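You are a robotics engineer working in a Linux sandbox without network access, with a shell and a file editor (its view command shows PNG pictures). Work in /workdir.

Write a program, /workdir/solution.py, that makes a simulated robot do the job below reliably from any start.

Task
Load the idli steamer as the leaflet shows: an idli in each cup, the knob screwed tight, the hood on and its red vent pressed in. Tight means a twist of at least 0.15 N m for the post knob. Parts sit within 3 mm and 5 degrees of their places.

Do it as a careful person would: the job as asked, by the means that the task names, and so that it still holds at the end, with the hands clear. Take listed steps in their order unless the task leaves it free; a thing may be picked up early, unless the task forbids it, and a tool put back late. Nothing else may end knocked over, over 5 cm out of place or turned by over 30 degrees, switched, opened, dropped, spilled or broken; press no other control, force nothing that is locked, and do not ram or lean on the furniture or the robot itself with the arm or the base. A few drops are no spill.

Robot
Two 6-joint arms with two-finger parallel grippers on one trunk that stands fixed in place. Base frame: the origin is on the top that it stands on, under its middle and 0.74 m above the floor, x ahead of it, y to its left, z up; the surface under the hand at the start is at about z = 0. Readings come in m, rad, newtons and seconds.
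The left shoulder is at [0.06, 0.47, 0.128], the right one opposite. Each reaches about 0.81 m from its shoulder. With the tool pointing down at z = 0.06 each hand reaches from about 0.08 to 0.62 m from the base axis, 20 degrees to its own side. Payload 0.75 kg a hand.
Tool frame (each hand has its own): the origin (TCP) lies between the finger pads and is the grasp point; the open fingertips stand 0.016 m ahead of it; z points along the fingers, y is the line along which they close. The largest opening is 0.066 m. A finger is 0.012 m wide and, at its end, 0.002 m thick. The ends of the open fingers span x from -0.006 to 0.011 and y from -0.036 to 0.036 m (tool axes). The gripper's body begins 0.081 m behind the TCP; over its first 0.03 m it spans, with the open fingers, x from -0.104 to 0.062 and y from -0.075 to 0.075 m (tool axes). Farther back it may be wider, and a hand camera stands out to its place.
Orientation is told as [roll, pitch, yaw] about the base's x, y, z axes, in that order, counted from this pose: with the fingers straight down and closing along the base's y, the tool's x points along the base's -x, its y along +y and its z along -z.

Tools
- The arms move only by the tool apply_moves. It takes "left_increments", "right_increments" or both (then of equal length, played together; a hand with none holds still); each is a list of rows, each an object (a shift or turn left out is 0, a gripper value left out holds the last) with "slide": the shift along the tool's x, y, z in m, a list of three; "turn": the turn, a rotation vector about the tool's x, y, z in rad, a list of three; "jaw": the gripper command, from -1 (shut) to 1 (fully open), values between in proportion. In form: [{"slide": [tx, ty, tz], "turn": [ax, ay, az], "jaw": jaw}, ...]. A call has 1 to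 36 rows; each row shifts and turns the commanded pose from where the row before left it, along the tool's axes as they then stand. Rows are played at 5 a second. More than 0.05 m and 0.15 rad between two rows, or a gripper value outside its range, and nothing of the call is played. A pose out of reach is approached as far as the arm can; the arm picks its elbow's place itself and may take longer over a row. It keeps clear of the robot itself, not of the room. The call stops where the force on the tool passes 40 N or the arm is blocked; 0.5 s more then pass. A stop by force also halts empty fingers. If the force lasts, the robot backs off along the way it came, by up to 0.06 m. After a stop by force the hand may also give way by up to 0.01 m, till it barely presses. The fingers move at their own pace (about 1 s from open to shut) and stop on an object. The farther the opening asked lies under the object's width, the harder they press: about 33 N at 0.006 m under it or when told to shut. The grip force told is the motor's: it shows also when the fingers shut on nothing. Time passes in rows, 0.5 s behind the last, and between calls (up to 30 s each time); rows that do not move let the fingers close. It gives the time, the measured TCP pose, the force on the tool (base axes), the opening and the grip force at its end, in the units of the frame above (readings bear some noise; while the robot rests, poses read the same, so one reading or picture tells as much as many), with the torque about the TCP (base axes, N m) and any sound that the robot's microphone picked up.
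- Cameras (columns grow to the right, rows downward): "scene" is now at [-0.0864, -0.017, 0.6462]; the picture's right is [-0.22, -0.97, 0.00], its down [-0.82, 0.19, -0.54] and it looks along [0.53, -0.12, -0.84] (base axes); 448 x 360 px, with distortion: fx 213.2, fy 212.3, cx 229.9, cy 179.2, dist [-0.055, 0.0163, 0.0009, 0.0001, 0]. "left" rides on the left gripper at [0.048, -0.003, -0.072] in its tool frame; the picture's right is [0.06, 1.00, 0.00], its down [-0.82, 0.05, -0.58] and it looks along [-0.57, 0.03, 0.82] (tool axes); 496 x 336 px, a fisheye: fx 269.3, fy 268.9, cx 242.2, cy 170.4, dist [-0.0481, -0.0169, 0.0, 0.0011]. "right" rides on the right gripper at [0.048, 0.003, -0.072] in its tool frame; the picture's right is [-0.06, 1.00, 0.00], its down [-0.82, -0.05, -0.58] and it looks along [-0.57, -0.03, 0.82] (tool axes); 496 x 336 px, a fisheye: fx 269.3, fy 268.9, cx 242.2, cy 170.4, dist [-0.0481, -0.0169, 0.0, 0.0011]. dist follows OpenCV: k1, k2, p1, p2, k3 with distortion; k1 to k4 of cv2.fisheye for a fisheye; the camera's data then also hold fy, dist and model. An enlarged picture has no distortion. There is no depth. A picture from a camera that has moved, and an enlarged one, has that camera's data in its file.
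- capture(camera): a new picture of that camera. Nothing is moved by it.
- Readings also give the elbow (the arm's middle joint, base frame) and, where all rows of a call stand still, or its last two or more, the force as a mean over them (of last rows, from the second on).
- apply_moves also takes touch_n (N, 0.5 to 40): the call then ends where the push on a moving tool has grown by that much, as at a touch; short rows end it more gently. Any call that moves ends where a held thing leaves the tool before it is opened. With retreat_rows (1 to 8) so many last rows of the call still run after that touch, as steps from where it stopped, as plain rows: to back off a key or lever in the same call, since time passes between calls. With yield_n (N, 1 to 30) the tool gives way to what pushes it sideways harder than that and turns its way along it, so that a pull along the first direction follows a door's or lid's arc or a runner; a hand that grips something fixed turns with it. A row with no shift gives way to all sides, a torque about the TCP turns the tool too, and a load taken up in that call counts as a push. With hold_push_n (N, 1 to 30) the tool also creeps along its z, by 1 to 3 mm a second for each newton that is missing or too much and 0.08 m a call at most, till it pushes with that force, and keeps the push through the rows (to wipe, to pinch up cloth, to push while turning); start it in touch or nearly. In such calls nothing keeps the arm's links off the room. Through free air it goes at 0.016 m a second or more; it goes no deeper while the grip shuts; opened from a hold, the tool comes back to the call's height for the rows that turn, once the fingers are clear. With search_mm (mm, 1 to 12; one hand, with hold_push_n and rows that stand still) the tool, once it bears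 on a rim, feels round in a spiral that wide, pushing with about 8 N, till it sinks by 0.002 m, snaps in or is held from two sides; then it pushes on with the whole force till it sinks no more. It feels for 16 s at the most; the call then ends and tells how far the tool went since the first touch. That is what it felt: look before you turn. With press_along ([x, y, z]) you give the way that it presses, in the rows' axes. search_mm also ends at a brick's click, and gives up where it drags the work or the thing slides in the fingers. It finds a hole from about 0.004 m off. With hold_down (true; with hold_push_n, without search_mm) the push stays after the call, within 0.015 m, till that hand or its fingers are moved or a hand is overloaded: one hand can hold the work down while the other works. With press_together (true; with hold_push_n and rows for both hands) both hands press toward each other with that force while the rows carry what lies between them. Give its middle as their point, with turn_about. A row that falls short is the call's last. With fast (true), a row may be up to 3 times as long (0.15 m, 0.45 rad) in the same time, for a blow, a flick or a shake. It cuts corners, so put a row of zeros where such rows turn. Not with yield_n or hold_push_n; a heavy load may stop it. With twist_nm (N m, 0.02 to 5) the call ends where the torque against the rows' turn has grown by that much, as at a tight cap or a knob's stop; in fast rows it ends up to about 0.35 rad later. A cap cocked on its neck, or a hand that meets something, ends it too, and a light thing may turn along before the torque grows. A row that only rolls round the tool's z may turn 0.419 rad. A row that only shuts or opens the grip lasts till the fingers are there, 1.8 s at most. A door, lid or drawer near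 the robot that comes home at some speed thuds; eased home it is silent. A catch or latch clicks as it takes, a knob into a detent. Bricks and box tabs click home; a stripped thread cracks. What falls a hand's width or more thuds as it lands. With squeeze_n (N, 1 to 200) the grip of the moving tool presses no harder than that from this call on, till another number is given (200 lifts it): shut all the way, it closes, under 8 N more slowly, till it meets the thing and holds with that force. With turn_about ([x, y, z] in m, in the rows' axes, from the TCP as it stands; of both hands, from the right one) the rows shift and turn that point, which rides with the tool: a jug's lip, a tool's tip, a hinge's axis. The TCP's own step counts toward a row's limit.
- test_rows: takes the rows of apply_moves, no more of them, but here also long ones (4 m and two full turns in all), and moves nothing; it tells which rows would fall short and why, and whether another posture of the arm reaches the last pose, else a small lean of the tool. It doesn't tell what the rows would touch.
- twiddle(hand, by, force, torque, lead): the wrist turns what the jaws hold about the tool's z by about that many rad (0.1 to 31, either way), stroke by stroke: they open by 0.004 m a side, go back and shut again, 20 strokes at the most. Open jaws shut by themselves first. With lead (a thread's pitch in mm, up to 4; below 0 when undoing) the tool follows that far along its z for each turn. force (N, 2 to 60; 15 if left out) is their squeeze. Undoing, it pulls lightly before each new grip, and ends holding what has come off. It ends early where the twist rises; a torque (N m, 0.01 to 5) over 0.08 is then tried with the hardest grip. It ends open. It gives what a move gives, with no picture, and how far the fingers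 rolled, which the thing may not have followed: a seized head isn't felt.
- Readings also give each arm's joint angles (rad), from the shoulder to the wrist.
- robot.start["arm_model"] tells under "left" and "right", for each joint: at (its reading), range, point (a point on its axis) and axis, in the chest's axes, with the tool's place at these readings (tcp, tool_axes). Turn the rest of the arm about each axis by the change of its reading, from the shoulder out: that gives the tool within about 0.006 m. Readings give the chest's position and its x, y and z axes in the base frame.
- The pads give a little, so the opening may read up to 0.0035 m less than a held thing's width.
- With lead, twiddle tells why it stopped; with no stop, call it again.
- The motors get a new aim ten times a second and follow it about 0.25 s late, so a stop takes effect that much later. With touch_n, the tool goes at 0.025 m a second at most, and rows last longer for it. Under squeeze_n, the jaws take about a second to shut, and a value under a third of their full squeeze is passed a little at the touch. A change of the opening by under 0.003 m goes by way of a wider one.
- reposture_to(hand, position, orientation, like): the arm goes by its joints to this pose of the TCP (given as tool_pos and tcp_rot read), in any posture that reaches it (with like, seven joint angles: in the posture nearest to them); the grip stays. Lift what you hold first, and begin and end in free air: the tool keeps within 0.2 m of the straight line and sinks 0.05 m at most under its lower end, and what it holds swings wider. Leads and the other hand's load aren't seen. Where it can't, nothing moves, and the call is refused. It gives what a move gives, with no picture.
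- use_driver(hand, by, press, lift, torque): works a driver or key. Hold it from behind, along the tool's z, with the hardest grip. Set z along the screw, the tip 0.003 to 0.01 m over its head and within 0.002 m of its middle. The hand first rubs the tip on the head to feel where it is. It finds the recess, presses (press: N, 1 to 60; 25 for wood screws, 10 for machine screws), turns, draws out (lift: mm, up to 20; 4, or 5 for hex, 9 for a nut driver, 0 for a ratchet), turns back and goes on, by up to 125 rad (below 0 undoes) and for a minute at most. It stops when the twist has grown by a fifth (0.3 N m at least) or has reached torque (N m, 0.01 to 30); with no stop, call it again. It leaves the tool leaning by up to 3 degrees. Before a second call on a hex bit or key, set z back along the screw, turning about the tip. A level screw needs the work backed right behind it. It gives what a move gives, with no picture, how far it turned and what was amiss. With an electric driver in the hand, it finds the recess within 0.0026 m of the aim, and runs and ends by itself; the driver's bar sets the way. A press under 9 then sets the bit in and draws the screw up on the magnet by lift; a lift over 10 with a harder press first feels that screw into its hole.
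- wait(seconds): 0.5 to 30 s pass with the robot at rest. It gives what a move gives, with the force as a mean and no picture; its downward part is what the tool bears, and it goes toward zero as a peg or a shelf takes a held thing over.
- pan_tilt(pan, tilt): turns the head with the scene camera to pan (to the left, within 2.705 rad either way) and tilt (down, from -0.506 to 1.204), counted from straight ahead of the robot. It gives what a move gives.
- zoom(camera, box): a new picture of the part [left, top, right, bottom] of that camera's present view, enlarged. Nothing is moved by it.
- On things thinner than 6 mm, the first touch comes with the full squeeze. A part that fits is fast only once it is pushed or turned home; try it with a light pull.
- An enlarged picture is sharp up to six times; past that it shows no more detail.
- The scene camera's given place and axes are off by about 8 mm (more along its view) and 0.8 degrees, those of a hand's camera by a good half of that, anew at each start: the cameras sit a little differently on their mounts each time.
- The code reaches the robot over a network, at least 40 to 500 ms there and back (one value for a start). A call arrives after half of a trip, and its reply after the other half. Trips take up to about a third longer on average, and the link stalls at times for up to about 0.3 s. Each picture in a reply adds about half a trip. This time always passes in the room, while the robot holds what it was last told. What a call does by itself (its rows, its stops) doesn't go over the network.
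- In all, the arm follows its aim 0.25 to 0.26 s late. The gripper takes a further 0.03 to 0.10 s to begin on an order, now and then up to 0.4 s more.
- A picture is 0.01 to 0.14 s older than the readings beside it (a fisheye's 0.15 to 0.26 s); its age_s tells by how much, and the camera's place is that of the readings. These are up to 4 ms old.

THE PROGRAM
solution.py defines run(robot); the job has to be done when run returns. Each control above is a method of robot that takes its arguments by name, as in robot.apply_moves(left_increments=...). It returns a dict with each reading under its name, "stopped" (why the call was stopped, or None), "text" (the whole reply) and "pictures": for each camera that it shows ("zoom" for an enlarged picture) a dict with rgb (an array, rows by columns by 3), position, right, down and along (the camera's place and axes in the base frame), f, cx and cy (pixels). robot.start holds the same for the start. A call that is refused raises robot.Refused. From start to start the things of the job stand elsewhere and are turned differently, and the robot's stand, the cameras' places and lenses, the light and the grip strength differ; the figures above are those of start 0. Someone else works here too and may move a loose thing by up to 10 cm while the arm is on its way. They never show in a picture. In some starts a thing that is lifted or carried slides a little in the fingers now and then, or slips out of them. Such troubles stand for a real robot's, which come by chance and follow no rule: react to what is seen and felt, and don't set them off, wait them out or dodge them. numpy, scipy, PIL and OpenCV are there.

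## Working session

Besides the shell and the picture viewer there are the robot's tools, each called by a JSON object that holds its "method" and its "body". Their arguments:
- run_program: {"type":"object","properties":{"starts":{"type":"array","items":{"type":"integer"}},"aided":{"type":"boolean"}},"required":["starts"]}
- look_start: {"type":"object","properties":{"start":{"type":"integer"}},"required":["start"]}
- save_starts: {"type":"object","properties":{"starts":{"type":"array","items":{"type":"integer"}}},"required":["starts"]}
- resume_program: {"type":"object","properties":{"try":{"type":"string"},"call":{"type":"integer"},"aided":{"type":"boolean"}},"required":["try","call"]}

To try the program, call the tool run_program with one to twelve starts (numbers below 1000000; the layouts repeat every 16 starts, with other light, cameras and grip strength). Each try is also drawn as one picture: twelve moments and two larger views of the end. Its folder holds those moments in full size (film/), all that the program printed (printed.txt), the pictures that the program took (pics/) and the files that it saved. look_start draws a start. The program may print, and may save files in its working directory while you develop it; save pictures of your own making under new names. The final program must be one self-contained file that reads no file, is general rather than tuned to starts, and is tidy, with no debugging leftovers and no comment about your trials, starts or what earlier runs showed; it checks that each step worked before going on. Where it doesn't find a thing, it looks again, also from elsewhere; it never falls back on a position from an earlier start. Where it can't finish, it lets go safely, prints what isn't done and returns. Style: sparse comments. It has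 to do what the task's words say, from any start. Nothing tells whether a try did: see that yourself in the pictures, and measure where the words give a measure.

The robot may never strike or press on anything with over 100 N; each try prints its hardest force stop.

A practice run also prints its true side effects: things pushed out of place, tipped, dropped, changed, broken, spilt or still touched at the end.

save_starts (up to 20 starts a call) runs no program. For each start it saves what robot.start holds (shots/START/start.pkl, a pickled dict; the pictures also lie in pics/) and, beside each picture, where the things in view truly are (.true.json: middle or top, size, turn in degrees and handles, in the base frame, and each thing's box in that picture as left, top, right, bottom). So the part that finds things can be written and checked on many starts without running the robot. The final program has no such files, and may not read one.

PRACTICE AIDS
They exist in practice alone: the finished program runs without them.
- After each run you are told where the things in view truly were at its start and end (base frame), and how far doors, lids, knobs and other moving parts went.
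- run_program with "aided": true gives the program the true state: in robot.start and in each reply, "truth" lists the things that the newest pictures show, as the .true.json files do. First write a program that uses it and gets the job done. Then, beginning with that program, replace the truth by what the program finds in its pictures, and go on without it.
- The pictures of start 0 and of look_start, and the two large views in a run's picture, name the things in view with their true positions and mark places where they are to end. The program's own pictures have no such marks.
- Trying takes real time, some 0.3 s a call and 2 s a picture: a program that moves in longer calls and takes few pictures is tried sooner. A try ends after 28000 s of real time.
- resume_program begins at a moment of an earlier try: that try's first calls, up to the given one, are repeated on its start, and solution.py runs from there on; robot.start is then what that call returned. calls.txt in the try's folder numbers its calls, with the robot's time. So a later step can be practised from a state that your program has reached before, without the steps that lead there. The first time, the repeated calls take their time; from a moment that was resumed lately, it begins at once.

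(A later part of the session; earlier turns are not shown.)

```bash
cd /workdir && cat src/p3_vision.py src/p4_arm.py
```

```text
# ------------------------------------------------------------------ vision

WOOD = np.array([109, 92, 73])      # the table's colour, to which all pictures are balanced


def stated_pose(picture):
    T = shift(*picture['position'])
    u, _, v = np.linalg.svd(np.c_[picture['right'], picture['down'], picture['along']])
    T[:3, :3] = u @ v
    return T


class Cam:
    def __init__(self, picture, pose, gain=1):
        self.pose, self.model, self.k = pose, picture.get('model'), picture.get('dist')
        self.f = np.array([picture['f'], picture.get('fy', picture['f'])])
        self.centre = np.array([picture['cx'], picture['cy']])
        self.rgb = cv2.GaussianBlur((picture['rgb'] * gain).astype(np.float32), (0, 0), .7)
        self.size = np.array(self.rgb.shape[1::-1])
        self.blind = np.ones(self.rgb.shape[:2], np.uint8)
        self.blind[3:-3, 3:-3] = 0
        if self.model == 'fisheye':
            self.blind[norm(np.indices(self.size).T - self.centre) > 235] = 1

    def project(self, X):
        C = (np.asarray(X) - self.pose[:3, 3]) @ self.pose[:3, :3]
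        if self.model == 'fisheye':
            r = norm(C[..., :2]) + 1e-12
            t = np.minimum(np.arctan2(r, C[..., 2]), 1.45)
            xy = C[..., :2] * (t * np.polyval([*self.k[::-1], 1], t * t) / r)[..., None]
        else:
            xy = C[..., :2] / np.maximum(C[..., 2:], .02 * norm(C)[..., None])
            if self.model == 'radial':
                k1, k2, p1, p2, k3 = self.k
                r2 = (xy ** 2).sum(-1, keepdims=True)
                xy = xy * (np.polyval([k3, k2, k1, 1], r2) + 2 * (xy * [p2, p1]).sum(-1, keepdims=True)) + r2 * [p2, p1]
        return xy * self.f + self.centre

    def read(self, uv):
        """Colours at the pixels uv, and whether each can be trusted."""
        flat = uv.reshape(-1, 2).astype(np.float32)
        grid = np.resize(flat, (len(flat) // 512 + 1, 512, 2))
        rgb = cv2.remap(self.rgb, grid, None, cv2.INTER_LINEAR, borderMode=cv2.BORDER_REPLICATE)
        x, y = np.moveaxis(np.clip(uv + .5, 0, self.size - 1).astype(int), -1, 0)
        return rgb.reshape(-1, 3)[:len(flat)].reshape(uv.shape[:-1] + (3,)), self.blind[y, x] == 0

    def balance(self, places):
        """Takes the cast of light and camera out of the picture, judged by the table at places; returns the gains."""
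        rgb, seen = self.read(self.project(places))
        light = np.log(rgb[seen] + 1)
        shade = light.mean(-1, keepdims=True)
        gain = WOOD / np.exp(np.median(light - shade, 0) + np.median(shade)) if seen.sum() > 20 else np.ones(3)
        self.rgb *= gain
        return gain

    def cover(self, X, rim=.0012):
        """Marks the outline of the points X as not to be used."""
        hull = cv2.convexHull(self.project(X).round().astype(np.int32))
        cv2.fillPoly(self.blind, [hull], 1)
        cv2.polylines(self.blind, [hull], True, 1, int(2 * rim * self.f[0] / norm(X.mean(0) - self.pose[:3, 3])) + 3)

    def box(self, X):
        """The part of the picture to enlarge for the points X; None if that is most of it."""
        uv = np.clip(self.project(X), 0, self.size)
        middle, half = (uv.min(0) + uv.max(0)) / 2, max(np.ptp(uv, axis=0).max() / 2, 45)
        if half > 150:
            return None
        middle = np.clip(middle, half, self.size - half)
        return [int(v) for v in np.r_[middle - half, middle + half]]


def tint(rgb, colour):
    """How well each pixel fits a named colour, from 0 to 1."""
    a, b = np.moveaxis(np.diff(np.log(rgb + 4), axis=-1), -1, 0)
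    if colour == 'green':
        return ramp(a, .03, .2) * ramp(b, -.03, -.18)
    if colour == 'orange':
        return ramp(a + b, -.55, -.85) * ramp(a, -.2, -.33) * ramp(b, -.12, -.28)
    if colour == 'red':
        return ramp(a, -.35, -.55) * ramp(b - .5 * a, -.1, .1)
    if colour == 'white':
        return ramp(a, -.2, -.13) * ramp(a, .14, .08) * ramp(rgb.max(-1), 35, 60)
    if colour == 'dark':
        return ramp(rgb.max(-1), 95, 60)
    return np.ones_like(a)


def likeness(cam, kind, places, blur):
    """How much the picture looks as if the part stood upright at each of the places."""
    view = unit(places + kind.middle - cam.pose[:3, 3])
    across = unit(np.cross(view, [0, 1e-6, 1]))
    ring = circle(28)
    out = ring[:, :1] * across[:, None] + ring[:, 1:2] * np.cross(view, across)[:, None]
    radius, height = kind.rings[(norm(out[..., :2])[..., None] * kind.rings[:, 0] + out[..., 2:] * kind.rings[:, 1]).argmax(-1)].transpose(2, 0, 1)
    rim = places[:, None] + np.dstack([unit(out[..., :2]) * radius[..., None], height])
    (inner, seen), (outer, also) = (cam.read(cam.project(rim + out * side * blur)) for side in (-1, 1))
    seen &= also
    own = tint(inner, kind.shape.colour)
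    if kind is CAKE:
        core = cam.read(cam.project((rim + rim.mean(1, keepdims=True)) / 2))[0]
        score = tint(core, 'white') * (.5 + .5 * own) * ramp(norm(np.log((inner + 20) / (outer + 20))), .02, .16)
        score *= ramp(np.median(core.mean(-1), 1) / (np.median(outer.mean(-1), 1) + 1), .6, .85)[:, None]
    else:
        score = own - tint(outer, kind.shape.colour)
    return (score * seen).sum(1) / np.maximum(seen.sum(1), 14)


def grid(middle, half, pitch):
    x, y = np.meshgrid(*[np.arange(-h, h + 1e-9, p) for h, p in zip(np.broadcast_to(half, 2), np.broadcast_to(pitch, 2))])
    return np.c_[x.ravel(), y.ravel(), np.zeros(x.size)] + middle


def seek(cam, kind, middle, half, count=1, allowed=None):
    """The best few (score, place) for the part within half of middle, at middle's height."""
    places = grid(middle, half, 1.3 * kind.blur)
    rgb, seen = cam.read(cam.project(places[:, None] + .5 * kind.hull[-24::6] + .5 * kind.hull[-24:].mean(0)))
    if kind is not DISH:
        places = places[((tint(rgb, kind.shape.colour) * seen).sum(1) > .5 * np.maximum(seen.sum(1), 1))]
    if allowed is not None:
        places = places[allowed(places)]
    found = []
    score = likeness(cam, kind, places, 1.3 * kind.blur) if len(places) else np.zeros(0)
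    while len(found) < count and (score > .2).any():
        near = grid(places[score.argmax()], kind.blur, kind.blur / 3)
        fine = likeness(cam, kind, near, kind.blur) + likeness(cam, kind, near, kind.blur / 2)
        found.append((fine.max() / 2, near[fine.argmax()]))
        score[norm(places - found[-1][1]) < 1.5 * kind.rings[:, 0].max()] = 0
    return sorted(found, key=lambda f: -f[0])


def mould_pose(cam, place):
    """The mould at place, turned so that its cups lie under the three lobes in the picture."""
    ring = circle(72)
    rgb, seen = cam.read(cam.project(place + np.multiply.outer([.066, .069, .072], ring) + [0, 0, CUP_RIM * MM]))
    share = tint(rgb, 'orange')
    share = ((share - share[seen].mean()) * seen).sum(0) if seen.any() else np.zeros(72)
    return shift(*place) @ turn('z', np.angle(-share @ (ring[:, 0] + 1j * ring[:, 1]) ** 3) / 3)


def measure(cam, shape, T, reach, others):
    """Seeks each edge of the shape along its normal in the picture, up to reach pixels away."""
    eye = cam.pose[:3, 3]
    X, tangent, out, rim = shape.outline(put(inv(T), eye))
    uv = cam.project(put(T, X))
    k = cam.read(uv)[1] & (rim | (reach < 5 and shape.colour != 'white'))
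    for other, U in others:
        k[k] = ~other.hides(put(inv(U) @ T, X[k]), put(inv(U), eye))
    X, tangent, out, rim, uv = X[k], tangent[k], out[k], rim[k], uv[k]
    along = unit(cam.project(put(T, X + tangent * 1e-4)) - uv)
    normal = along[:, ::-1] * [1, -1]
    normal *= np.where(((cam.project(put(T, X + out * 1e-4)) - uv) * normal).sum(1) < 0, -1, 1)[:, None]
    s = np.arange(-reach - 3, reach + 4)
    rgb, seen = cam.read(uv[:, None, None] + s[:, None, None] * normal[:, None, None] + np.c_[[-1.2, 0, 1.2]] * along[:, None, None])
    rgb, own = rgb.mean(2), tint(rgb.mean(2), shape.colour)
    change, hue = rgb[:, 2:] - rgb[:, :-2], unit(rgb[:, 1:-1])
    if shape.colour == 'green':     # about as bright as the table: a change of colour counts for more than one of shade
        change = 2 * change - 1.4 * hue * (change * hue).sum(-1, keepdims=True)
    slope = norm(change)
    before, peak, after = slope[:, 1:-3], slope[:, 2:-2], slope[:, 3:-1]
    contrast = peak / (rgb[:, 3:-3].mean(2) + 30)
    inner, outer = own[:, :-6], own[:, 6:]
    if shape.glossy:                # its flanks mirror what is round them
        inner, outer = np.maximum(inner, .4), np.where(rim[:, None], outer, np.maximum(outer, .4))
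    apart = 1.05 - outer if reach >= 5 and shape.colour != 'white' else 1.3 - .3 * outer
    score = (np.sqrt(contrast) * (peak >= before) * (peak > after) * (contrast > .012) * seen[:, 3:-3, 1]
             * inner * np.where(rim[:, None], apart, outer) * np.exp(-.8 * (s[3:-3] / reach) ** 2))
    best = np.arange(len(X)), score.argmax(1)
    offset = s[3:-3][best[1]] + .5 * (before - after)[best] / np.minimum((before - 2 * peak + after)[best], -1e-6)
    weight = np.minimum(1, contrast[best] / .08) * (score[best] > .04)
    return cam, X, normal, uv + normal * np.where(weight > 0, offset, 9)[:, None], weight, rim


def sharpness(cam, shape, T):
    """How much the picture changes across the shape's edges."""
    X, tangent, _, _ = shape.outline(put(inv(T), cam.pose[:3, 3]))
    uv = cam.project(put(T, X))
    normal = unit(cam.project(put(T, X + tangent * 1e-4)) - uv)[:, ::-1] * [1, -1]
    rgb, seen = cam.read(uv[:, None] + np.c_[[-1.5, 1.5]] * normal[:, None])
    return np.minimum(norm(rgb[:, 0] - rgb[:, 1]), 8) @ seen.all(1) / max(seen.all(1).sum(), 1)


def narrowing(cam, place, doubt):
    """Search widths in pixels for a pose that may be off by doubt."""
    first = np.clip(doubt * cam.f[0] / norm(place - cam.pose[:3, 3]), 4, 40)
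    return np.geomspace(first, 2 if cam.f[0] < 400 else 3, 7).round().astype(int)


class Fit:
    """The pose T at which the shape's edges lie on those in the pictures.

    prior: how far it may be from the first guess, along and about the axes of pivot. share: the part of
    its silhouette that was found. strength: the same, with faint edges counting less. information: how
    firmly the pictures fix the pose.
    """

    def __init__(self, cams, shape, T, reaches, prior, others=(), pivot=EYE):
        guess, stiff, back = T @ pivot, np.diag(1 / np.square(prior)), inv(pivot)
        for reach in reaches:
            self.marks = [measure(cam, shape, T, reach, others) for cam in cams]
            weight = np.concatenate([m[4] for m in self.marks]) / max(1, reach / 3) ** 2
            for scale in reach / np.array([2, 3, 4, 4]):
                r = self.misfit(T)
                J = np.array([(self.misfit(T @ pivot @ step(d * 1e-5) @ back) - r) / 1e-5 for d in np.eye(6)]).T
                w = weight / (1 + (r / scale) ** 2) ** 2
                self.information = J.T @ (J * w[:, None])
                pull = J.T @ (w * r) + stiff @ gap(inv(guess) @ T @ pivot)
                T = T @ pivot @ step(-np.linalg.solve(self.information + stiff, pull)) @ back
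        rim = np.concatenate([m[5] for m in self.marks])
        self.T, self.count = T, rim.sum()
        found = (np.abs(self.misfit(T)) < .6 * reaches[-1]) * rim / max(self.count, 12)
        self.share, self.strength = found.sum(), found @ np.concatenate([m[4] for m in self.marks])
        self.good = self.share > (.7 if shape.glossy or shape.colour == 'white' else .55)

    def misfit(self, T):
        return np.concatenate([((cam.project(put(T, X)) - goal) * normal).sum(1) for cam, X, normal, goal, _, _ in self.marks])


# --------------------------------------------------------------------- arm

class Trouble(Exception):
    pass


SLIDING = np.array([2.2, 7.5, 6.3, 3.5, 3., 2.5]) * MM     # how far a moving joint trails its command
STICKING = np.array([6., 11., 9., 7.5, 8., 6.5]) * MM      # how far the command must lead to start it
STIFFNESS = np.array([43, 265, 227, 10, 37, 10.4])         # N m for each rad that it trails
SUBSETS = [list(c) for n in range(1, 7) for c in itertools.combinations(range(6), n)]
OPEN = .066


class Arm:
    """One arm, driven joint by joint with its friction and sag made up for.

    error holds the joints' zero errors, the misplacement of the arm's foot and that of its camera.
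    """

    def __init__(self, robot, side):
        self.robot, self.side = robot, side
        self.foot = shift(*SHOULDER[side])
        self.error, self.gain = np.zeros(18), np.ones(3)
        self.read(robot.start)
        self.mount = inv(self.foot @ forward(self.q)) @ stated_pose(robot.start['pictures'][side])
        self.command, self.bias = self.q.copy(), np.zeros(6)
        self.load = self.grip = None
        self.heard, self.fault = [], None

    def read(self, reply):
        self.reply = reply
        self.width = reply[self.side + '_width']
        q = np.delete(reply[self.side + '_joint angles'], 2) * ([-1, 1, 1, -1, 1, -1] if self.side == 'left' else 1)
        T = shift(*reply[self.side + '_tool_pos'])
        T[:3, :3] = Rotation.from_euler('xyz', reply[self.side + '_tcp_rot']).as_matrix()
        other = inverse(inv(self.foot) @ T @ DOWN)
        self.q = (q + other) / 2 if np.abs(other - q).max() < .02 else q

    def tool(self, q=None, error=None):
        error = self.error if error is None else error
        return self.foot @ step(error[6:12]) @ forward((self.q if q is None else q) + error[:6])

    def lens(self, error=None):
        return self.mount @ step((self.error if error is None else error)[12:])

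    def joints(self, T):
        return inverse(inv(self.foot @ step(self.error[6:12])) @ T) - self.error[:6]

    def call(self, rows, **options):
        """False where the rows were stopped or fell short; the command is then what the joints read."""
        self.read(self.robot.apply_moves(**{self.side + '_increments': rows}, **options))
        text = self.reply['text']
        self.heard += [word for word in ('snap', 'pop', 'crack') if word in text.partition('heard:')[2].split('\n')[0]]
        self.fault = self.reply['stopped'] or 'out of reach' in text and 'out of reach'
        if self.fault:
            self.command, self.bias = self.q.copy(), np.zeros(6)
        return not self.fault

    def play(self, commands, **options):
        for part in np.split(commands, range(36, len(commands), 36)):
            T = forward(np.vstack([self.command, part]))
            if not self.call([{'slide': d[:3].tolist(), 'turn': d[3:].tolist()} for d in gap(inv(T[:-1]) @ T[1:])], **options):
                return False
            self.command = part[-1]
        return True

    def follow(self, path, free=True, **options):
        """Runs through the joint readings in path, a row each. free: nothing is touched on the way."""
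        way, turned, last, commands = np.zeros(6), self.q.copy(), self.q, []
        for q in path:
            now = np.where(np.abs(q - last) > 4e-4, np.sign(q - last), way)
            turned = np.where(now != way, last, turned)
            way, last = now, np.where(np.abs(q - last) > 4e-4, q, last)
            commands.append(q + self.bias + SLIDING * way)
        played = self.play(np.array(commands), **options)
        if free and not played:
            raise Trouble('the %s arm was stopped: %s' % (self.side, self.fault))
        if free:
            lead, slid = self.command - self.q, np.abs(path[-1] - turned) > .008
            self.bias = np.where(slid, .2 * self.bias + .8 * (lead - SLIDING * way),
                                 np.clip(self.bias, lead - STICKING, lead + STICKING))

    def paced(self, path, speed):
        """Rows along a joint path that ease in and out."""
        T = forward(path)
        spin = np.arccos(np.clip(((T[1:, :3, :3] * T[:-1, :3, :3]).sum((1, 2)) - 1) / 2, -1, 1))
        rate = min(.55, 4 * speed + .1)
        cost = np.max([norm(np.diff(T[:, :3, 3], axis=0)) / speed, spin / rate,
                       np.abs(np.diff(path, axis=0)).max(1) / (1.6 * rate)], 0)
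        along = np.r_[0, np.cumsum(cost + 1e-9)]
        ease = min(4, int(along[-1] * 5))
        pace = np.convolve(np.ones(int(np.ceil(along[-1] * 5))), np.ones(ease + 1))
        at = np.cumsum(pace) / pace.sum() * along[-1]
        return np.array([np.interp(at, along, column) for column in path.T]).T

    def straight(self, *goals):
        """Joint paths of straight moves from here through the goals."""
        poses = [self.tool(), *goals]
        return [self.joints(between(A, B, np.linspace(0, 1, 12))) for A, B in zip(poses, poses[1:])]

    def slide(self, *goals, speed=.06, **options):
        legs = self.straight(*goals)
        if not all(smooth(leg) for leg in legs):
            raise Trouble('a straight move is out of reach')
        self.follow(np.vstack([self.paced(leg, speed) for leg in legs]), **options)

    def settle(self, goal, point, slack, tries=7):
        """Nudges single joints till the tool's point and axes are within slack (across, up, angle) of goal."""
        weight = 1 / np.repeat(slack, [2, 1, 3])

        def miss(q):
            T = self.tool(q)
            return weight * np.r_[put(goal, point) - put(T, point), gap(goal @ inv(T))[3:]]

        for attempt in range(tries):
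            e = miss(self.q)
            if norm(e) < 1 + .08 * attempt:
                return True
            J = np.array([(e - miss(self.q + d * 1e-4)) / 1e-4 for d in np.eye(6)]).T
            options = []
            for some in SUBSETS:
                A, d = J[:, some], np.zeros(6)
                d[some] = np.linalg.solve(A.T @ A + 2e3 * np.eye(len(some)), A.T @ e)
                d = np.sign(d) * np.clip(np.abs(d), STICKING - SLIDING, .025)
                options.append((np.sum((J @ d - e) ** 2) + np.sum((A * .0015) ** 2), d))
            d = min(options, key=lambda option: option[0])[1]
            before, way = self.q, np.sign(d)
            if not self.play(np.tile(before + d + self.bias + SLIDING * way, (2, 1))):
                return False
            slid = (self.q - before) * way > .0015
            lead = self.command - self.q - SLIDING * way
            self.bias = np.clip(np.where(slid, .3 * self.bias + .7 * lead, self.bias + .002 * way),
                                self.bias - .006, self.bias + .006)
        return norm(miss(self.q)) < 1.6

    def press(self, force):
        """Bears straight down from where the tool is, with that force and no other."""
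        rise = (self.tool(self.q + 1e-4 * np.eye(6))[:, 2, 3] - self.tool()[2, 3]) / 1e-4
        goal = self.q + self.bias - force * rise / STIFFNESS
        return self.play(self.command + np.outer([.4, .8, 1], goal - self.command))

    def roll(self, angle, pace, **options):
        """Turns the last joint alone, by at most pace a row."""
        rows = int(abs(angle) / pace) + 1
        return self.play(self.command + np.outer(np.arange(1, rows + 1) * angle / rows, np.eye(6)[5]), **options)

    def jaws(self, width, **options):
        return self.call([{'jaw': float(np.clip(2 * width / OPEN - 1, -1, 1))}, {}], **options)

    def picture(self, points=None):
        """A picture from this hand, enlarged round the given points."""
        pose = self.tool() @ self.lens()
        wide = Cam(self.robot.start['pictures'][self.side], pose)
        box = None if points is None else wide.box(points)
        if box is None:
            cam = Cam(self.robot.capture(camera=self.side)['pictures'][self.side], pose, self.gain)
        else:
            cam = Cam(self.robot.zoom(camera=self.side, box=box)['pictures']['zoom'], pose, self.gain)
        for finger in finger_hulls(self.width):
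            cam.cover(put(self.tool(), finger))
        return cam


def smooth(path):
    return bool(np.isfinite(path).all() and np.abs(np.diff(path, axis=0)).max() < .7
                and (path > np.minimum(LOW + [0, 0, .3, 0, .08, 0], path[0] - .01)).all() and (path < np.maximum(HIGH, path[0] + .01)).all())
```

```bash
cd /workdir && cat src/p5_plan.py
```

```text
# ---------------------------------------------------------------- clearance

def block(near, far, pitch=9):
    """Points on the faces between two rectangles, each given as (x0, x1, y0, y1, z) in mm."""
    near, far = np.array(near, float), np.array(far, float)
    size = np.abs([max(near[1] - near[0], far[1] - far[0]), max(near[3] - near[2], far[3] - far[2]), far[4] - near[4]])
    u = np.stack(np.meshgrid(*[np.linspace(0, 1, int(s / pitch) + 2) for s in size]), -1).reshape(-1, 3)
    u = u[((u == 0) | (u == 1)).any(1)]
    r = near + u[:, 2:] * (far - near)
    return np.c_[r[:, 0] + u[:, 0] * (r[:, 1] - r[:, 0]), r[:, 2] + u[:, 1] * (r[:, 3] - r[:, 2]), r[:, 4]] * MM


FINGER = np.vstack([block((-5, 5, 0, 1.5, 16), (-10, 8, 1.5, 7.5, 1), 5), block((-12, 10, 2, 10, -6), (-27, 20, 5, 25, -45), 12),
                    block((-22, 20, 5, 25, -57), (-20, 20, 5, 25, -68), 14)])
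BODY = np.vstack([block((-17, 17, -75, 75, -70), (-19, 19, -75, 75, -92), 12), block((-31, 31, -35, 35, -88), (-40, 16, -20, 20, -130), 14),
                  block((30, 42, -3, 3, -79), (30, 42, -3, 3, -85)),
                  put(shift(.048, 0, -.072) @ turn('y', rad(-35)), block((-7, 7, -7, 7, 2), (-7, 7, -7, 7, -14))),
                  put(shift(-.0825, 0, -.1046) @ turn('y', rad(25)), block((-21, 21, -21, 21, 0), (-21, 21, -21, 21, -23), 11)),
                  block((-62, -45, -12, 12, -112), (-62, -45, -12, 12, -128), 12)])
FIXTURES = [(0, 0, .055, .05), (0, 0, .035, 1.)] + [
    column for x, y, _ in SHOULDER.values() for column in ((x, y, .1, .02), (x, y, .065, .15), (x - .11, y, .07, .075))]
BARRED = [(0, 0, .066)] + [(x, y, .129) for x, y, _ in SHOULDER.values()]      # the robot keeps its open fingers out of these
LEAFLET_LEAN, LEAFLET_HEIGHT = rad(26), .27
SIDES = -.64, .47       # beyond these the table is not looked over, so the hands stay high


def finger_points(width):
    side = FINGER + [.003, width / 2, 0]
    return side, side * [1, -1, 1]


def finger_hulls(width):
    side = block((-5, 5, 0, 1.5, 16), (-30, 21, 7, 30, -56), 6) + [.003, width / 2, 0]
    return side, side * [1, -1, 1]


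class Space:
    """What the arms must keep clear of: upright columns (x, y, radius, top) and leaning leaflets (x, y0, y1)."""

    def __init__(self, columns, leaflets):
        self.columns, self.leaflets = np.array(FIXTURES + list(columns), float), leaflets

    def distance(self, X, reach):
        """How far each point is from the nearest obstacle; exact up to reach."""
        x, y, z = X.reshape(-1, 3).T.astype(np.float32)
        d = np.minimum(z + .002, outside(np.minimum(y - SIDES[0], SIDES[1] - y), z - .14))
        for x0, y0, y1 in self.leaflets:
            k = np.flatnonzero(x > x0 - reach)
            face = (x0 - x[k]) * np.cos(LEAFLET_LEAN) + z[k] * np.sin(LEAFLET_LEAN)
            d[k] = np.minimum(d[k], outside(outside(face, z[k] - LEAFLET_HEIGHT), np.maximum(y0 - y[k], y[k] - y1)))
        index, ceiling = np.arange(len(d)), np.inf
        for cx, cy, r, top in sorted(self.columns.tolist(), key=lambda column: -column[3]):
            if top < ceiling - .015:
                ceiling, k = top, np.flatnonzero(z < top + reach)
                x, y, z, index = x[k], y[k], z[k], index[k]
            k = np.flatnonzero((np.abs(x - cx) < r + reach) & (np.abs(y - cy) < r + reach))
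            d[index[k]] = np.minimum(d[index[k]], outside(np.hypot(x[k] - cx, y[k] - cy) - r, z[k] - top))
        return d.reshape(X.shape[:-1])

    def margin(self, arm, q, width, least=0., load=None):
        """Clearance of each posture, as a share of the room that its tightest point should have."""
        tool = arm.tool(q)
        points = np.vstack([*finger_points(width), BODY] + ([] if load is None else [load]))
        wanted = np.maximum(np.clip(.002 + .11 * (.016 - points[:, 2]), .002, .012), least)
        share = (self.distance(put(tool, points), .025) / wanted).min(-1)
        sides = put(tool, [[0, .045, -.02], [0, -.045, -.02]])[..., :2]
        for x, y, r in BARRED:
            share = np.minimum(share, (norm(sides - [x, y]).min(-1) - r) / .004)
        wrist = put(tool, [[0, 0, -.145], [0, 0, -.17], [0, 0, -.2]])
        fore = put(arm.foot @ elbow(q), np.outer(np.linspace(.1, .28, 7), [1, 0, 0]))
        return np.minimum(share, ((self.distance(np.concatenate([wrist, fore], -2), .07) - .036) / .018).min(-1))

    def cost(self, arm, poses, width):
        """poses: for each candidate the tool poses that it passes through."""
        q = arm.joints(poses)
        cost = strain(q).max(-1)
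        cost[~(np.abs(np.diff(q, axis=-2)).max((-1, -2)) < 1.2)] = np.inf
        fit = np.isfinite(cost)
        if fit.any():
            share = self.margin(arm, q[fit].reshape(-1, 6), width).reshape(fit.sum(), -1).min(-1)
            cost[fit] += np.where(share > .3, 3 / np.clip(share, .3, 1.6) ** 2 - 3 / 1.6 ** 2, np.inf)
        return cost

    def climb(self, arm, P, height, width, load):
        """Two joint paths from P to that height: straight up, then drawn in and tipped if the arm is too short."""
        top = next((T for T in shift(0, 0, np.linspace(max(height - P[2, 3], 0), 0, 6)) @ P if np.isfinite(strain(arm.joints(T)))), P)
        first, short = arm.joints(between(P, top, np.linspace(0, 1, 12))), height - top[2, 3]
        toward = unit((P[:3, 3] - arm.foot[:3, 3]) * [1, 1, 0])
        options = [(.3, first[-1:])]
        for inward, tip in itertools.product((0, .06, .12), (0, .25, .5)) if short > .01 else ():
            T = step([0, 0, 0, *np.cross(toward, [0, 0, tip])]) @ top
            T[:3, 3] = top[:3, 3] - inward * toward + [0, 0, short]
            leg = arm.joints(between(top, T, np.linspace(0, 1, 8)))
            if smooth(leg) and np.isfinite(strain(leg[-1])):
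                options.append((min(self.margin(arm, leg, width, .008, load).min(), 1) - inward - .3 * tip, leg))
        return first, max(options, key=lambda option: option[0])[1]

    def route(self, arm, goal, width, load=None):
        """Joint paths up, across and down to goal, as low as there is room for."""
        start, best = arm.tool(), (0, None)
        for height in np.arange(min(start[2, 3], goal[2, 3], .42), .43, .025):
            (rise, leave), (sink, arrive) = (self.climb(arm, P, height, width, load) for P in (start, goal))
            for across in crossings(arm, leave[-1], arrive[-1], height):
                legs = [leg for leg in (rise, leave, across, arrive[::-1], sink[::-1]) if not np.ptp(leg, axis=0).max() < 1e-3]
                if all(map(smooth, legs)):
                    share = self.margin(arm, across, width, .015, load)
                    # Where lifting does not help, the ends may be tighter than is asked of the way between them.
                    near = [np.clip(s + (height < P[2, 3] + .04) + 12 * norm(arm.tool(across)[:, :3, 3] - P[:3, 3]) + .6 * norm(across - q), .05, 1)
                            for s, P, q in ((.8 * share[0], start, rise[0]), (.8 * share[-1], goal, sink[0]))]
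                    score = share / np.minimum(*near)
                    if score.min() >= 1:
                        return legs
                    escape = (.55 + height / 10) * (score[3:].min() >= 1)       # from a start that is too close to something
                    best = max(best, (max(score.min(), escape), legs), key=lambda option: option[0])
        if best[0] < .55:
            raise Trouble('no clear way for the %s arm' % arm.side)
        return best[1]


def outside(a, b):
    return np.sqrt(np.maximum(a, 0) ** 2 + np.maximum(b, 0) ** 2) + np.minimum(np.maximum(a, b), 0)


def crossings(arm, q0, q1, height):
    """Ways from one posture to another: swinging round the shoulder, joint by joint, and drawn in on the way."""
    u = np.linspace(0, 1, 25)[:, None]
    ends = []
    for T in arm.tool(np.array([q0, q1])):
        x, y, z = T[:3, 3] - arm.foot[:3, 3]
        yaw, tilt, roll = Rotation.from_matrix((T @ DOWN)[:3, :3]).as_euler('ZYX')
        ends.append(np.array([np.arctan2(y, x), np.hypot(x, y), z, wrap(yaw - np.arctan2(y, x)), tilt, roll]))
    for inward in (0, .08, .16):
        az, r, z, yaw, tilt, roll = (ends[0] + u * (ends[1] - ends[0])).T
        arc = np.minimum(1, 1.6 * np.sin(np.pi * u[:, 0])) * (inward > 0)
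        r, z = np.maximum(r - inward * arc, np.minimum(r, .24)), z + arc * np.maximum(height - arm.foot[2, 3] - z, 0)
        yield arm.joints(arm.foot @ turn('z', az) @ shift(r, 0, z) @ turn('z', yaw) @ turn('y', tilt) @ turn('x', roll) @ DOWN)
        if not inward:
            yield q0 + u * (q1 - q0)
```

```bash
cd /workdir && cat src/p6_job.py
```

```text
# ------------------------------------------------- knowing where things are

class Thing:
    def __init__(self, kind, T):
        self.kind, self.T = kind, T
        self.aboard = self.home = kind is DISH      # it lies on the steamer; it sits there as it should
        self.missing = self.fallen = False
        self.failed, self.bearing = [], None

    @property
    def place(self):
        return self.T[:3, 3]

    def hull(self, pad=0.):
        hull = self.kind.hull
        if self.kind is MOULD:
            hull = np.vstack([hull * [1.09, 1.09, 1], hull * [.85, .85, 0], circle(24) * .0144 + [0, 0, HUB * MM]])
        return put(self.T, hull + pad * unit(hull * [1, 1, 0]))

    def columns(self, pad=0.):
        if lean(self.T) > .3:
            X = self.hull()
            return [(*X.mean(0)[:2], norm(X - X.mean(0)).max() + pad, X[:, 2].max() + pad)]
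        return [(*put(self.T, [x, y, top / 2])[:2], r + pad, self.T[2, 3] + top + pad) for x, y, r, top in self.kind.columns]


AREA = np.array([.27, -.13, 0]), np.array([.36, .51])
PARK = {'left': shift(.3, .42, .3) @ DOWN, 'right': shift(.3, -.47, .3) @ DOWN}
ARM_ERROR = np.r_[[.04] * 6, [.005] * 3, [.01] * 3, [.006] * 3, [.008] * 3]
HEAD_ERROR = np.r_[.008, .008, .012, [.014] * 3]
THIRD, PLAY = 2 * np.pi / 3, rad(8)
COUNT = {MOULD: 3, HOOD: 1, KNOB: 1, VENT: 1, CAKE: 9}
SMALL = CAKE, KNOB, VENT
ANYWHERE = (.03, .03, .03, .08, .08, .2)


class World:
    """The arms, the things on the table and the cameras' calibration."""

    def __init__(self, robot):
        self.robot = robot
        self.left, self.right = self.arms = Arm(robot, 'left'), Arm(robot, 'right')
        self.things, self.leaflets, self.sightings, self.marks = [], [], [], []
        self.head, self.head_error, self.head_gain = None, np.zeros(6), 1
        self.clutter, self.phantoms, self.bare = [], [], np.zeros((0, 3))
        self.tiers, self.calibrated, self.pad, self.credit = [], False, 0., .03

    def all(self, kind, aboard=None):
        return [t for t in self.things if t.kind is kind and aboard in (None, t.aboard)]

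    def one(self, kind):
        return next(iter(self.all(kind)), None)

    def space(self, *without, extra=()):
        skip = [*without, *(arm.load for arm in self.arms)]
        return Space([c for t in [*self.things, *extra] if t not in skip and not t.missing for c in t.columns(self.pad)]
                     + [c for c in self.clutter if c not in skip], [(x - self.pad, y0 - self.pad, y1 + self.pad) for x, y0, y1 in self.leaflets])

    def move_steamer(self, part, T):
        """Brings the part to T and the steamer with it; a mould may tilt and turn a little by itself."""
        yaw = wrap(heading(T) - heading(self.one(DISH).T), THIRD) if part.kind is MOULD else 0
        moved = shift(*put(T, part.kind.middle)) @ turn('z', yaw * (abs(yaw) > PLAY)) @ shift(*-put(part.T, part.kind.middle))
        own, floor = T @ inv(part.T), part.place[2] - .003
        for thing in self.things:
            if thing.aboard:
                carried = part.kind is MOULD and thing.kind in (MOULD, CAKE) and thing.place[2] > floor
                thing.T = (own if carried else moved) @ thing.T

    def go(self, arm, goal, speed=.16):
        load = None
        if arm.load:
            load = put(arm.grip, np.vstack([circle(12 + int(r * 400)) * r + [x, y, -.008] for x, y, r, _ in arm.load.kind.columns]))
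        legs = self.space().route(arm, goal, arm.width, load)
        if legs:
            arm.follow(np.vstack([arm.paced(leg, speed) for leg in legs]))

    def park(self, arm):
        if norm(arm.tool()[:3, 3] - PARK[arm.side][:3, 3]) > .06:
            lift, fold = .17 * (arm.tool()[2, 3] < .29), max(.75 - arm.q[2], 0)
            if not self.things and lift + fold:
                arm.follow(arm.paced(arm.q + np.outer([0, 1], [0, -lift - fold / 2, fold, 0, -fold / 2, 0]), .15))
            self.go(arm, PARK[arm.side])

    def from_head(self, picture):
        return Cam(picture, self.head.pose @ step(self.head_error), self.head_gain)

    def overview(self):
        """The whole work area from the head, pieced together from enlarged pictures."""
        if self.head is None:
            self.robot.pan_tilt(pan=-.08, tilt=1.02)
            picture = self.robot.capture(camera='scene')['pictures']['scene']
            self.head = Cam(picture, stated_pose(picture))
            self.head_gain = self.head.balance(grid([.25, -.1, 0], (.2, .35), .01))
        corners = np.array([AREA[0] + [*(AREA[1] * s), 0] for s in itertools.product((-1, 1), (-1, 1))] + [[.58, 0, .19]])
        uv = np.clip(self.head.project(corners), 3, self.head.size - 3)
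        edge = np.ptp(uv, axis=0) / (3, 2)
        zoom = 3.4
        whole = dict(f=self.head.f[0] * zoom, rgb=np.zeros((*((np.ptp(uv, axis=0)[::-1] + 24) * zoom).astype(int), 3), np.uint8))
        whole['cx'], whole['cy'] = (self.head.centre - uv.min(0) + 12) * zoom
        for cell in itertools.product(range(3), range(2)):
            low = uv.min(0) + edge * cell
            tile = self.robot.zoom(camera='scene', box=[int(v) for v in np.r_[low - 2, low + edge + 2]])['pictures']['zoom']
            k = whole['f'] / tile['f']
            warp = np.array([[k, 0, whole['cx'] - k * tile['cx']], [0, k, whole['cy'] - k * tile['cy']]])
            cv2.warpAffine(tile['rgb'], warp, whole['rgb'].shape[1::-1], whole['rgb'], cv2.INTER_LINEAR, cv2.BORDER_TRANSPARENT)
        return self.from_head(whole)

    def check_steamer(self):
        """Makes sure from the head that nobody has moved the steamer."""
        dish = self.one(DISH)
        picture = self.robot.zoom(camera='scene', box=self.head.box(dish.hull(.02)))['pictures']['zoom']
        score = likeness(self.from_head(picture), DISH, grid(dish.place, .004, .004), .005).max()
        if score < .2:
            raise Trouble('the steamer is not where it was')

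    def find_leaflets(self, cam):
        """The leaflets stand behind the things, each on a long edge between table and paper."""
        x, y = np.arange(self.one(DISH).place[0] + .1, .75, .002), np.arange(-.66, .66, .004)
        rgb, seen = cam.read(cam.project(np.stack(np.broadcast_arrays(x[:, None], y, 0.), -1)))
        table = np.median(np.log(cam.read(cam.project(grid([.2, 0, 0], .15, .01)))[0] + 4), 0)
        colour = np.log(rgb + 4) - table
        pale = colour[..., 2] - colour[..., 0]
        paper = cv2.blur(ramp(pale, .1, .2) * ramp(colour[..., 1], -.1, .05) * seen, (5, 1))
        wood = cv2.blur(ramp(np.abs(pale), .16, .08) * seen, (5, 1))
        edge = np.roll(paper, -2, 0) * np.roll(wood, 4, 0)
        edge[:4] = edge[-8:] = 0
        self.leaflets = []
        for _ in range(2):
            row = cv2.blur(edge, (1, 3)).sum(1).argmax()
            on = cv2.blur(paper[row + 1:row + 6].max(0)[None], (9, 1))[0] > .5
            runs = [r for r in np.split(np.arange(len(y)), np.flatnonzero(np.diff(on)) + 1) if on[r[0]]]
            run = max(runs, key=lambda r: edge[row, r].sum(), default=[])
            if edge[row, run].sum() > 10:
                self.leaflets.append((x[row], y[run[0]], y[run[-1]] if y[run[-1]] < .3 else .8))
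                edge[:, max(run[0] - 5, 0):run[-1] + 5] = 0

    def vacant(self, places, radius, *without):
        """Whether something that wide can stand at each of the places."""
        free = np.ones(len(places), bool)
        for x, y, r, _ in self.space(*without).columns:
            free &= norm(places[:, :2] - [x, y]) > r - self.pad + radius
        for x, y0, y1 in self.leaflets:
            free &= (places[:, 0] < x - radius) | (places[:, 1] < y0 - .12) | (places[:, 1] > y1 + radius)
        return free

    def detect(self, cam, kind, middle, half, count):
        """Poses of up to count things of that kind that stand free on the table."""
        loose = [t for t in self.things if (kind is DISH if t.aboard else t.kind in (kind, *SMALL))] + self.clutter
        found, others = [], [(t.kind.shape, t.T) for t in self.things if t.kind in (DISH, MOULD) and t not in loose and not t.missing]
        radius = .7 * kind.columns[0, 2]
        for score, place in seek(cam, kind, middle, half, 2 * count + 1, lambda places: self.vacant(places, radius, *loose)):
            T = mould_pose(cam, place) if kind is MOULD else shift(*place)
            tip = .2 if kind is CAKE and cam.model else .02
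            prior = ANYWHERE if self.pad and kind in (DISH, MOULD) else (.01, .01, .004, tip, tip, .2)
            stack = [(MOULD.shape, T @ inv(self.one(DISH).T) @ t.T) for t in self.tiers if kind is DISH]
            fit = Fit([cam], kind.shape, T, [6, 4, 2] if kind in (DISH, MOULD) else [3, 2], prior, others + stack)
            worth = (score + fit.share) / 2
            if kind is HOOD:
                worth = (worth + Fit([cam], GLASS, fit.T, [6, 3, 2], (.004, .004, .004, .01, .01, 1), others).share) / 2
            elif kind in SMALL and cam.model is None:       # from the head, gleams on steel look much alike
                worth -= .18 + .1 * sum(norm(place - p) < .02 for p in self.phantoms)
            if score > .3 and worth > .42:
                found.append((worth, fit))
        return [fit for _, fit in sorted(found, key=lambda f: -f[0])[:count]]

    def find_steamer(self, cam):
        dish = self.one(DISH)
        for fit in self.detect(cam, DISH, *((dish.place * [1, 1, 0], .13) if dish else AREA), 1):
            T = shift(*fit.T[:2, 3])
            if dish is None:
                dish = Thing(DISH, T)
                self.things.append(dish)
                self.note('head', np.zeros(6), dish, cam, fit)
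            elif self.calibrated and norm(T[:2, 3] - dish.place[:2]) > .012:
                self.move_steamer(dish, T)
                for top in self.tiers[-1:]:
                    self.move_steamer(top, top.T @ turn('z', wrap(heading(mould_pose(cam, top.place)) - heading(top.T), THIRD)))
            dish.bearing = unit(put(inv(cam.pose), fit.T[:3, 3]))

    def survey(self):
        """Looks over the table from the head and brings the things on it up to date."""
        for arm in self.arms:
            self.park(arm)
        cam, self.clutter = self.overview(), []
        self.find_steamer(cam)
        for kind in COUNT:
            if kind is HOOD and not self.leaflets and self.one(DISH):
                self.find_leaflets(cam)
            if kind is KNOB:
                self.mask(cam)
            wanted = COUNT[kind] - len(self.all(kind, aboard=True))
            for thing, fit in self.match(kind, cam, self.detect(cam, kind, *AREA, wanted + 1) if wanted else []):
                thing.bearing = unit(put(inv(cam.pose), fit.T[:3, 3]))
                if kind is MOULD and self.pad:
                    self.note('head', np.zeros(6), thing, cam, fit)
        self.map_table(cam)

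    def map_table(self, cam):
        """Finds how much bare table lies round each place, and the small things that are no parts."""
        pitch = .003
        places = grid(*AREA, pitch)
        places = places.reshape(-1, len(np.unique(places[:, 0])), 3)
        light = np.log(cam.read(cam.project(places))[0] + 4)
        hue, shade = np.diff(light), light.mean(-1)
        odd = norm(cv2.blur(hue - np.median(hue[norm(places - [.2, 0, 0]) < .2], 0), (3, 3))) > .1
        odd |= np.abs(shade - cv2.GaussianBlur(shade, (0, 0), 2)) > .13
        odd = cv2.morphologyEx(odd.astype(np.uint8), cv2.MORPH_OPEN, np.ones((2, 2)))
        room = cv2.distanceTransform(1 - odd, cv2.DIST_L2, 5) * pitch
        self.bare = np.dstack([places[..., :2], room])[::7, ::7].reshape(-1, 3)
        count, blobs = cv2.connectedComponents(odd)
        for X in (places[blobs == i] for i in range(1, count)):
            middle, radius = X.mean(0), norm(X - X.mean(0)).max()
            if len(X) > 40 and radius < .04 and self.vacant(middle[None], .018)[0]:
                self.clutter.append((*middle[:2], radius, .022))

    def mask(self, cam):
        """Blanks out the steamer and the hood's knob."""
        for thing in [t for t in self.things if t.aboard or t.kind is HOOD and not t.missing]:
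            cam.cover(thing.hull())
            if thing.kind is DISH:
                cam.cover(put(thing.T, np.vstack([circle(8) * .006, circle(8) * .004 + [0, 0, STUD_TOP * MM]])), 0)

    def match(self, kind, cam, fits):
        """Hands each pose found to the thing known there, else to a missing or a new one, else to one whose place is empty."""
        free, pairs = [t for t in self.all(kind, aboard=False) if all(t is not arm.load for arm in self.arms)], []

        def claim(thing, fit):
            way = norm(thing.place - fit.T[:3, 3])
            if thing.missing or way < .025:
                return way + thing.missing
            return way + (3 if cam.read(cam.project(thing.hull(.005)))[1].all() else np.inf)

        for fit in sorted(fits, key=lambda fit: min([claim(t, fit) for t in free] + [1])):
            thing = min(free, key=lambda t: claim(t, fit), default=None)
            cost = claim(thing, fit) if thing else np.inf
            if cost > 3 and len(self.all(kind)) < COUNT[kind]:
                thing = Thing(kind, fit.T)
                self.things.append(thing)
            elif cost < 3.13:
                free.remove(thing)
            else:
                continue
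            self.clutter = [c for c in self.clutter if norm(fit.T[:2, 3] - c[:2]) > .025]
            thing.fallen |= thing.missing
            thing.T, thing.missing = shift(*fit.T[:2, 3], 0) @ turn('z', heading(fit.T)), False
            pairs.append((thing, fit))
        return pairs

    def note(self, who, q, thing, cam, fit):
        """Keeps a sighting of the dish or a mould on the table for the calibration."""
        if thing not in self.marks:
            self.marks.append(thing)
        spread = 2 * inv(fit.information + np.eye(6)) + np.diag(np.square([4e-4] * 3 + [.002] * 3))
        self.sightings.append((who, q, self.marks.index(thing), inv(fit.T) @ cam.pose, np.linalg.cholesky(inv(spread)).T))

    def solve(self):
        """Finds the errors of both arms and of the head that best explain the sightings."""
        who, q, mark, seen, root = map(np.array, zip(*self.sightings))
        start = np.array([[*t.place[:2], heading(t.T)] for t in self.marks]).ravel()

        def residuals(x):
            eyes, marks = np.tile(self.head.pose @ step(x[36:42]), (len(who), 1, 1)), x[42:].reshape(-1, 3)
            poses = (shift(marks[:, 0], marks[:, 1]) @ turn('z', marks[:, 2]))[mark]
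            for arm, error in zip(self.arms, (x[:18], x[18:36])):
                own, fingers = who == arm.side, (who == arm.side) & (mark < 0)
                eyes[own] = arm.tool(q[own], error) @ arm.lens(error)
                poses[fingers] = arm.tool(q[fingers], error)
            r = (root @ gap(seen @ inv(eyes) @ poses)[..., None]).ravel()
            return np.r_[r / (1 + (r / 2.5) ** 2) ** .25, x[:42] / np.r_[ARM_ERROR, ARM_ERROR, HEAD_ERROR], (x[42:] - start) / .1]

        result = least_squares(residuals, np.r_[self.left.error, self.right.error, self.head_error, start], x_scale=.01, max_nfev=15)
        self.left.error, self.right.error, self.head_error = np.split(result.x[:42], [18, 36])
        for thing, (x, y, yaw) in zip(self.marks, result.x[42:].reshape(-1, 3)):
            thing.T = shift(x, y) @ turn('z', yaw)
        return result.fun[:6 * len(who)].reshape(-1, 6)

    def view(self, arm, point, yaw, tilt, near=.2):
        """Brings the hand's camera as near to the point as is safe, from a side counted from the arm's own."""
        toward = point - arm.foot[:3, 3]
        reach = np.arange(near, .42, .02)
        poses = (shift(*point) @ hand(np.arctan2(toward[1], toward[0]) + rad(yaw), rad(tilt))
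                 @ shift(-.048 + .276 * reach, 0, .072 - .961 * reach))
        space, stay = self.space(), np.stack([poses, poses], 1)
        good = np.flatnonzero(np.maximum(space.cost(arm, stay, OPEN), space.cost(arm, stay, 0)) < 2)
        if len(good):
            self.go(arm, poses[good[0]])
        return len(good) > 0

    def find_fingers(self, arm, cams):
        """Where the fingers are in the hand's pictures tells how its camera sits."""
        shape, lens = fingers_shape(arm.width), arm.lens()
        for cam in cams:
            cam.pose, cam.blind = lens, Cam(self.robot.start['pictures'][arm.side], lens).blind
        X, _, out, _ = shape.outline(lens[:3, 3])
        moves = np.array(list(itertools.product(np.arange(-14, 15, 1.), repeat=3)))[::3, None] * MM
        dark = cv2.GaussianBlur(np.mean([tint(cam.rgb, 'dark') for cam in cams], 0) ** 2, (0, 0), 1.5)
        inner, outer = (dark[tuple(np.clip(cams[0].project(X[::3] + out[::3] * side + moves), 0, cams[0].size - 1).astype(int).T[::-1])]
                        for side in (-.0012, .0012))
        fit = Fit(cams, shape, shift(*moves[(inner - outer).sum(0).argmax(), 0]), [6, 4, 3, 2, 2], [.004] * 3 + [.006] * 3)
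        if fit.share > .4:
            spread = 8 * inv(fit.information + np.eye(6)) + np.diag(np.square([1e-4] * 3 + [.004] * 3))
            self.sightings.append((arm.side, np.zeros(6), -1, inv(fit.T) @ lens, np.linalg.cholesky(inv(spread)).T))
        return fit

    def study(self, arm, cam, first):
        """Fits the dish and the moulds in one picture of a hand and updates the calibration."""
        for thing in sorted(self.marks, key=lambda t: t is not first):
            cam.pose = arm.tool() @ arm.lens()
            if cam.read(cam.project(thing.hull()))[1].mean() < .45 or norm(thing.place - cam.pose[:3, 3]) > .45:
                continue
            guess = thing.T
            if sum(s[0] == arm.side for s in self.sightings) < 6:
                found = seek(cam, thing.kind, thing.place, .06 if thing is first else .03)
                guess = shift(*found[0][1] - thing.place) @ guess if found else guess
            others = [(t.kind.shape, t.T) for t in self.marks if t is not thing]
            fit = Fit([cam], thing.kind.shape, guess, [9, 7, 5, 4, 3, 2, 2], ANYWHERE, others)
            if fit.share > .6 and fit.count > 40:
                self.note(arm.side, arm.q, thing, cam, fit)
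                if thing is first:
                    self.solve()
        if norm(arm.tool()[:3, 3] - arm.tool(error=np.zeros(18))[:3, 3]) > self.credit:
            arm.error, self.credit = np.zeros(18), self.credit + .01
            raise Trouble('something was moved while the cameras were checked')

    def find_post(self):
        """Finds how the three-sided post is turned, from close views of its top."""
        arm, dish, neck = self.right, self.one(DISH), shift(0, 0, .135)
        yaws, scores, prior = rad(np.arange(0, 120, 2)), [], [.003] * 5 + [.001]
        for yaw, tilt in ((0, 5), (-40, 20), (0, 40), (40, 20), (-20, 35), (20, 35)):
            if len(scores) < 4 and self.view(arm, dish.place + neck[:3, 3], yaw, tilt, .13):
                cam = arm.picture(put(shift(*dish.place) @ neck, .025 * np.vstack([np.eye(3), -np.eye(3)])))
                rough = Fit([cam], POST, shift(*dish.place), [30, 20, 12, 8], prior, pivot=neck).T
                fits = [Fit([cam], POST, rough @ turn('z', a - heading(rough)), [12, 6, 3], prior, pivot=neck) for a in yaws]
                if max(fit.share for fit in fits) > .6:
                    scores.append([sharpness(cam, POST, fit.T) for fit in fits])
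        if len(scores) < 2:
            raise Trouble('the post was not seen well enough')
        score = np.sum(scores, 0)
        near = score.argmax() + np.arange(-2, 3)
        weight = score.take(near, mode='wrap') - score.take(near, mode='wrap').min()
        dish.T = shift(*dish.place) @ turn('z', wrap(np.average(near, weights=weight) * yaws[1], THIRD))

    def tour(self, arm, views):
        cams = []
        for thing, yaw, tilt in views:
            self.pad = .02 if sum(s[0] == arm.side for s in self.sightings) > 2 else .04
            if self.view(arm, thing.place + [0, 0, .025], yaw, tilt):
                cams.append(arm.picture())
                arm.gain = arm.gain * cams[-1].balance(self.bare[self.bare[:, 2] > .025] * [1, 1, 0]) ** (1 / len(cams))
                self.study(arm, cams[-1], thing)
        if sum(s[0] == arm.side for s in self.sightings) < 4:
            raise Trouble('the %s hand saw too little to check its camera' % arm.side)
        self.find_fingers(arm, cams)
        self.solve()
        self.park(arm)

    def calibrate(self):
        """Both hands look at the dish and the moulds from several sides."""
        for arm in self.arms:
            arm.error = np.zeros(18)
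            self.park(arm)
        self.things, self.sightings, self.marks, self.pad, self.head_error = [], [], [], .02, np.zeros(6)
        self.survey()
        if len(self.marks) < 4:
            raise Trouble('the dish and the three moulds were not all found')
        dish = self.one(DISH)
        near, middle, far = sorted(self.all(MOULD), key=lambda t: norm(t.place - SHOULDER['right']))
        self.tour(self.left, ((far, 0, 20), (middle, 45, 0), (middle, -35, 35), (near, 30, 35), (near, -40, 5)))
        self.tour(self.right, ((near, -30, 35), (middle, 0, 35), (near, 35, 10), (dish, 40, 30), (dish, 0, 0),
                               (dish, -60, 10), (dish, -25, 40), (dish, 110, -15)))
        known, self.pad = [(t.T, t.bearing) for t in self.marks], 0.
        self.survey()
        if any(norm(t.bearing - bearing) > .007 for t, (_, bearing) in zip(self.marks, known)):
            raise Trouble('something was moved while the cameras were checked')
        for thing, (T, _) in zip(self.marks, known):
            thing.T = T
        self.calibrated = True
```

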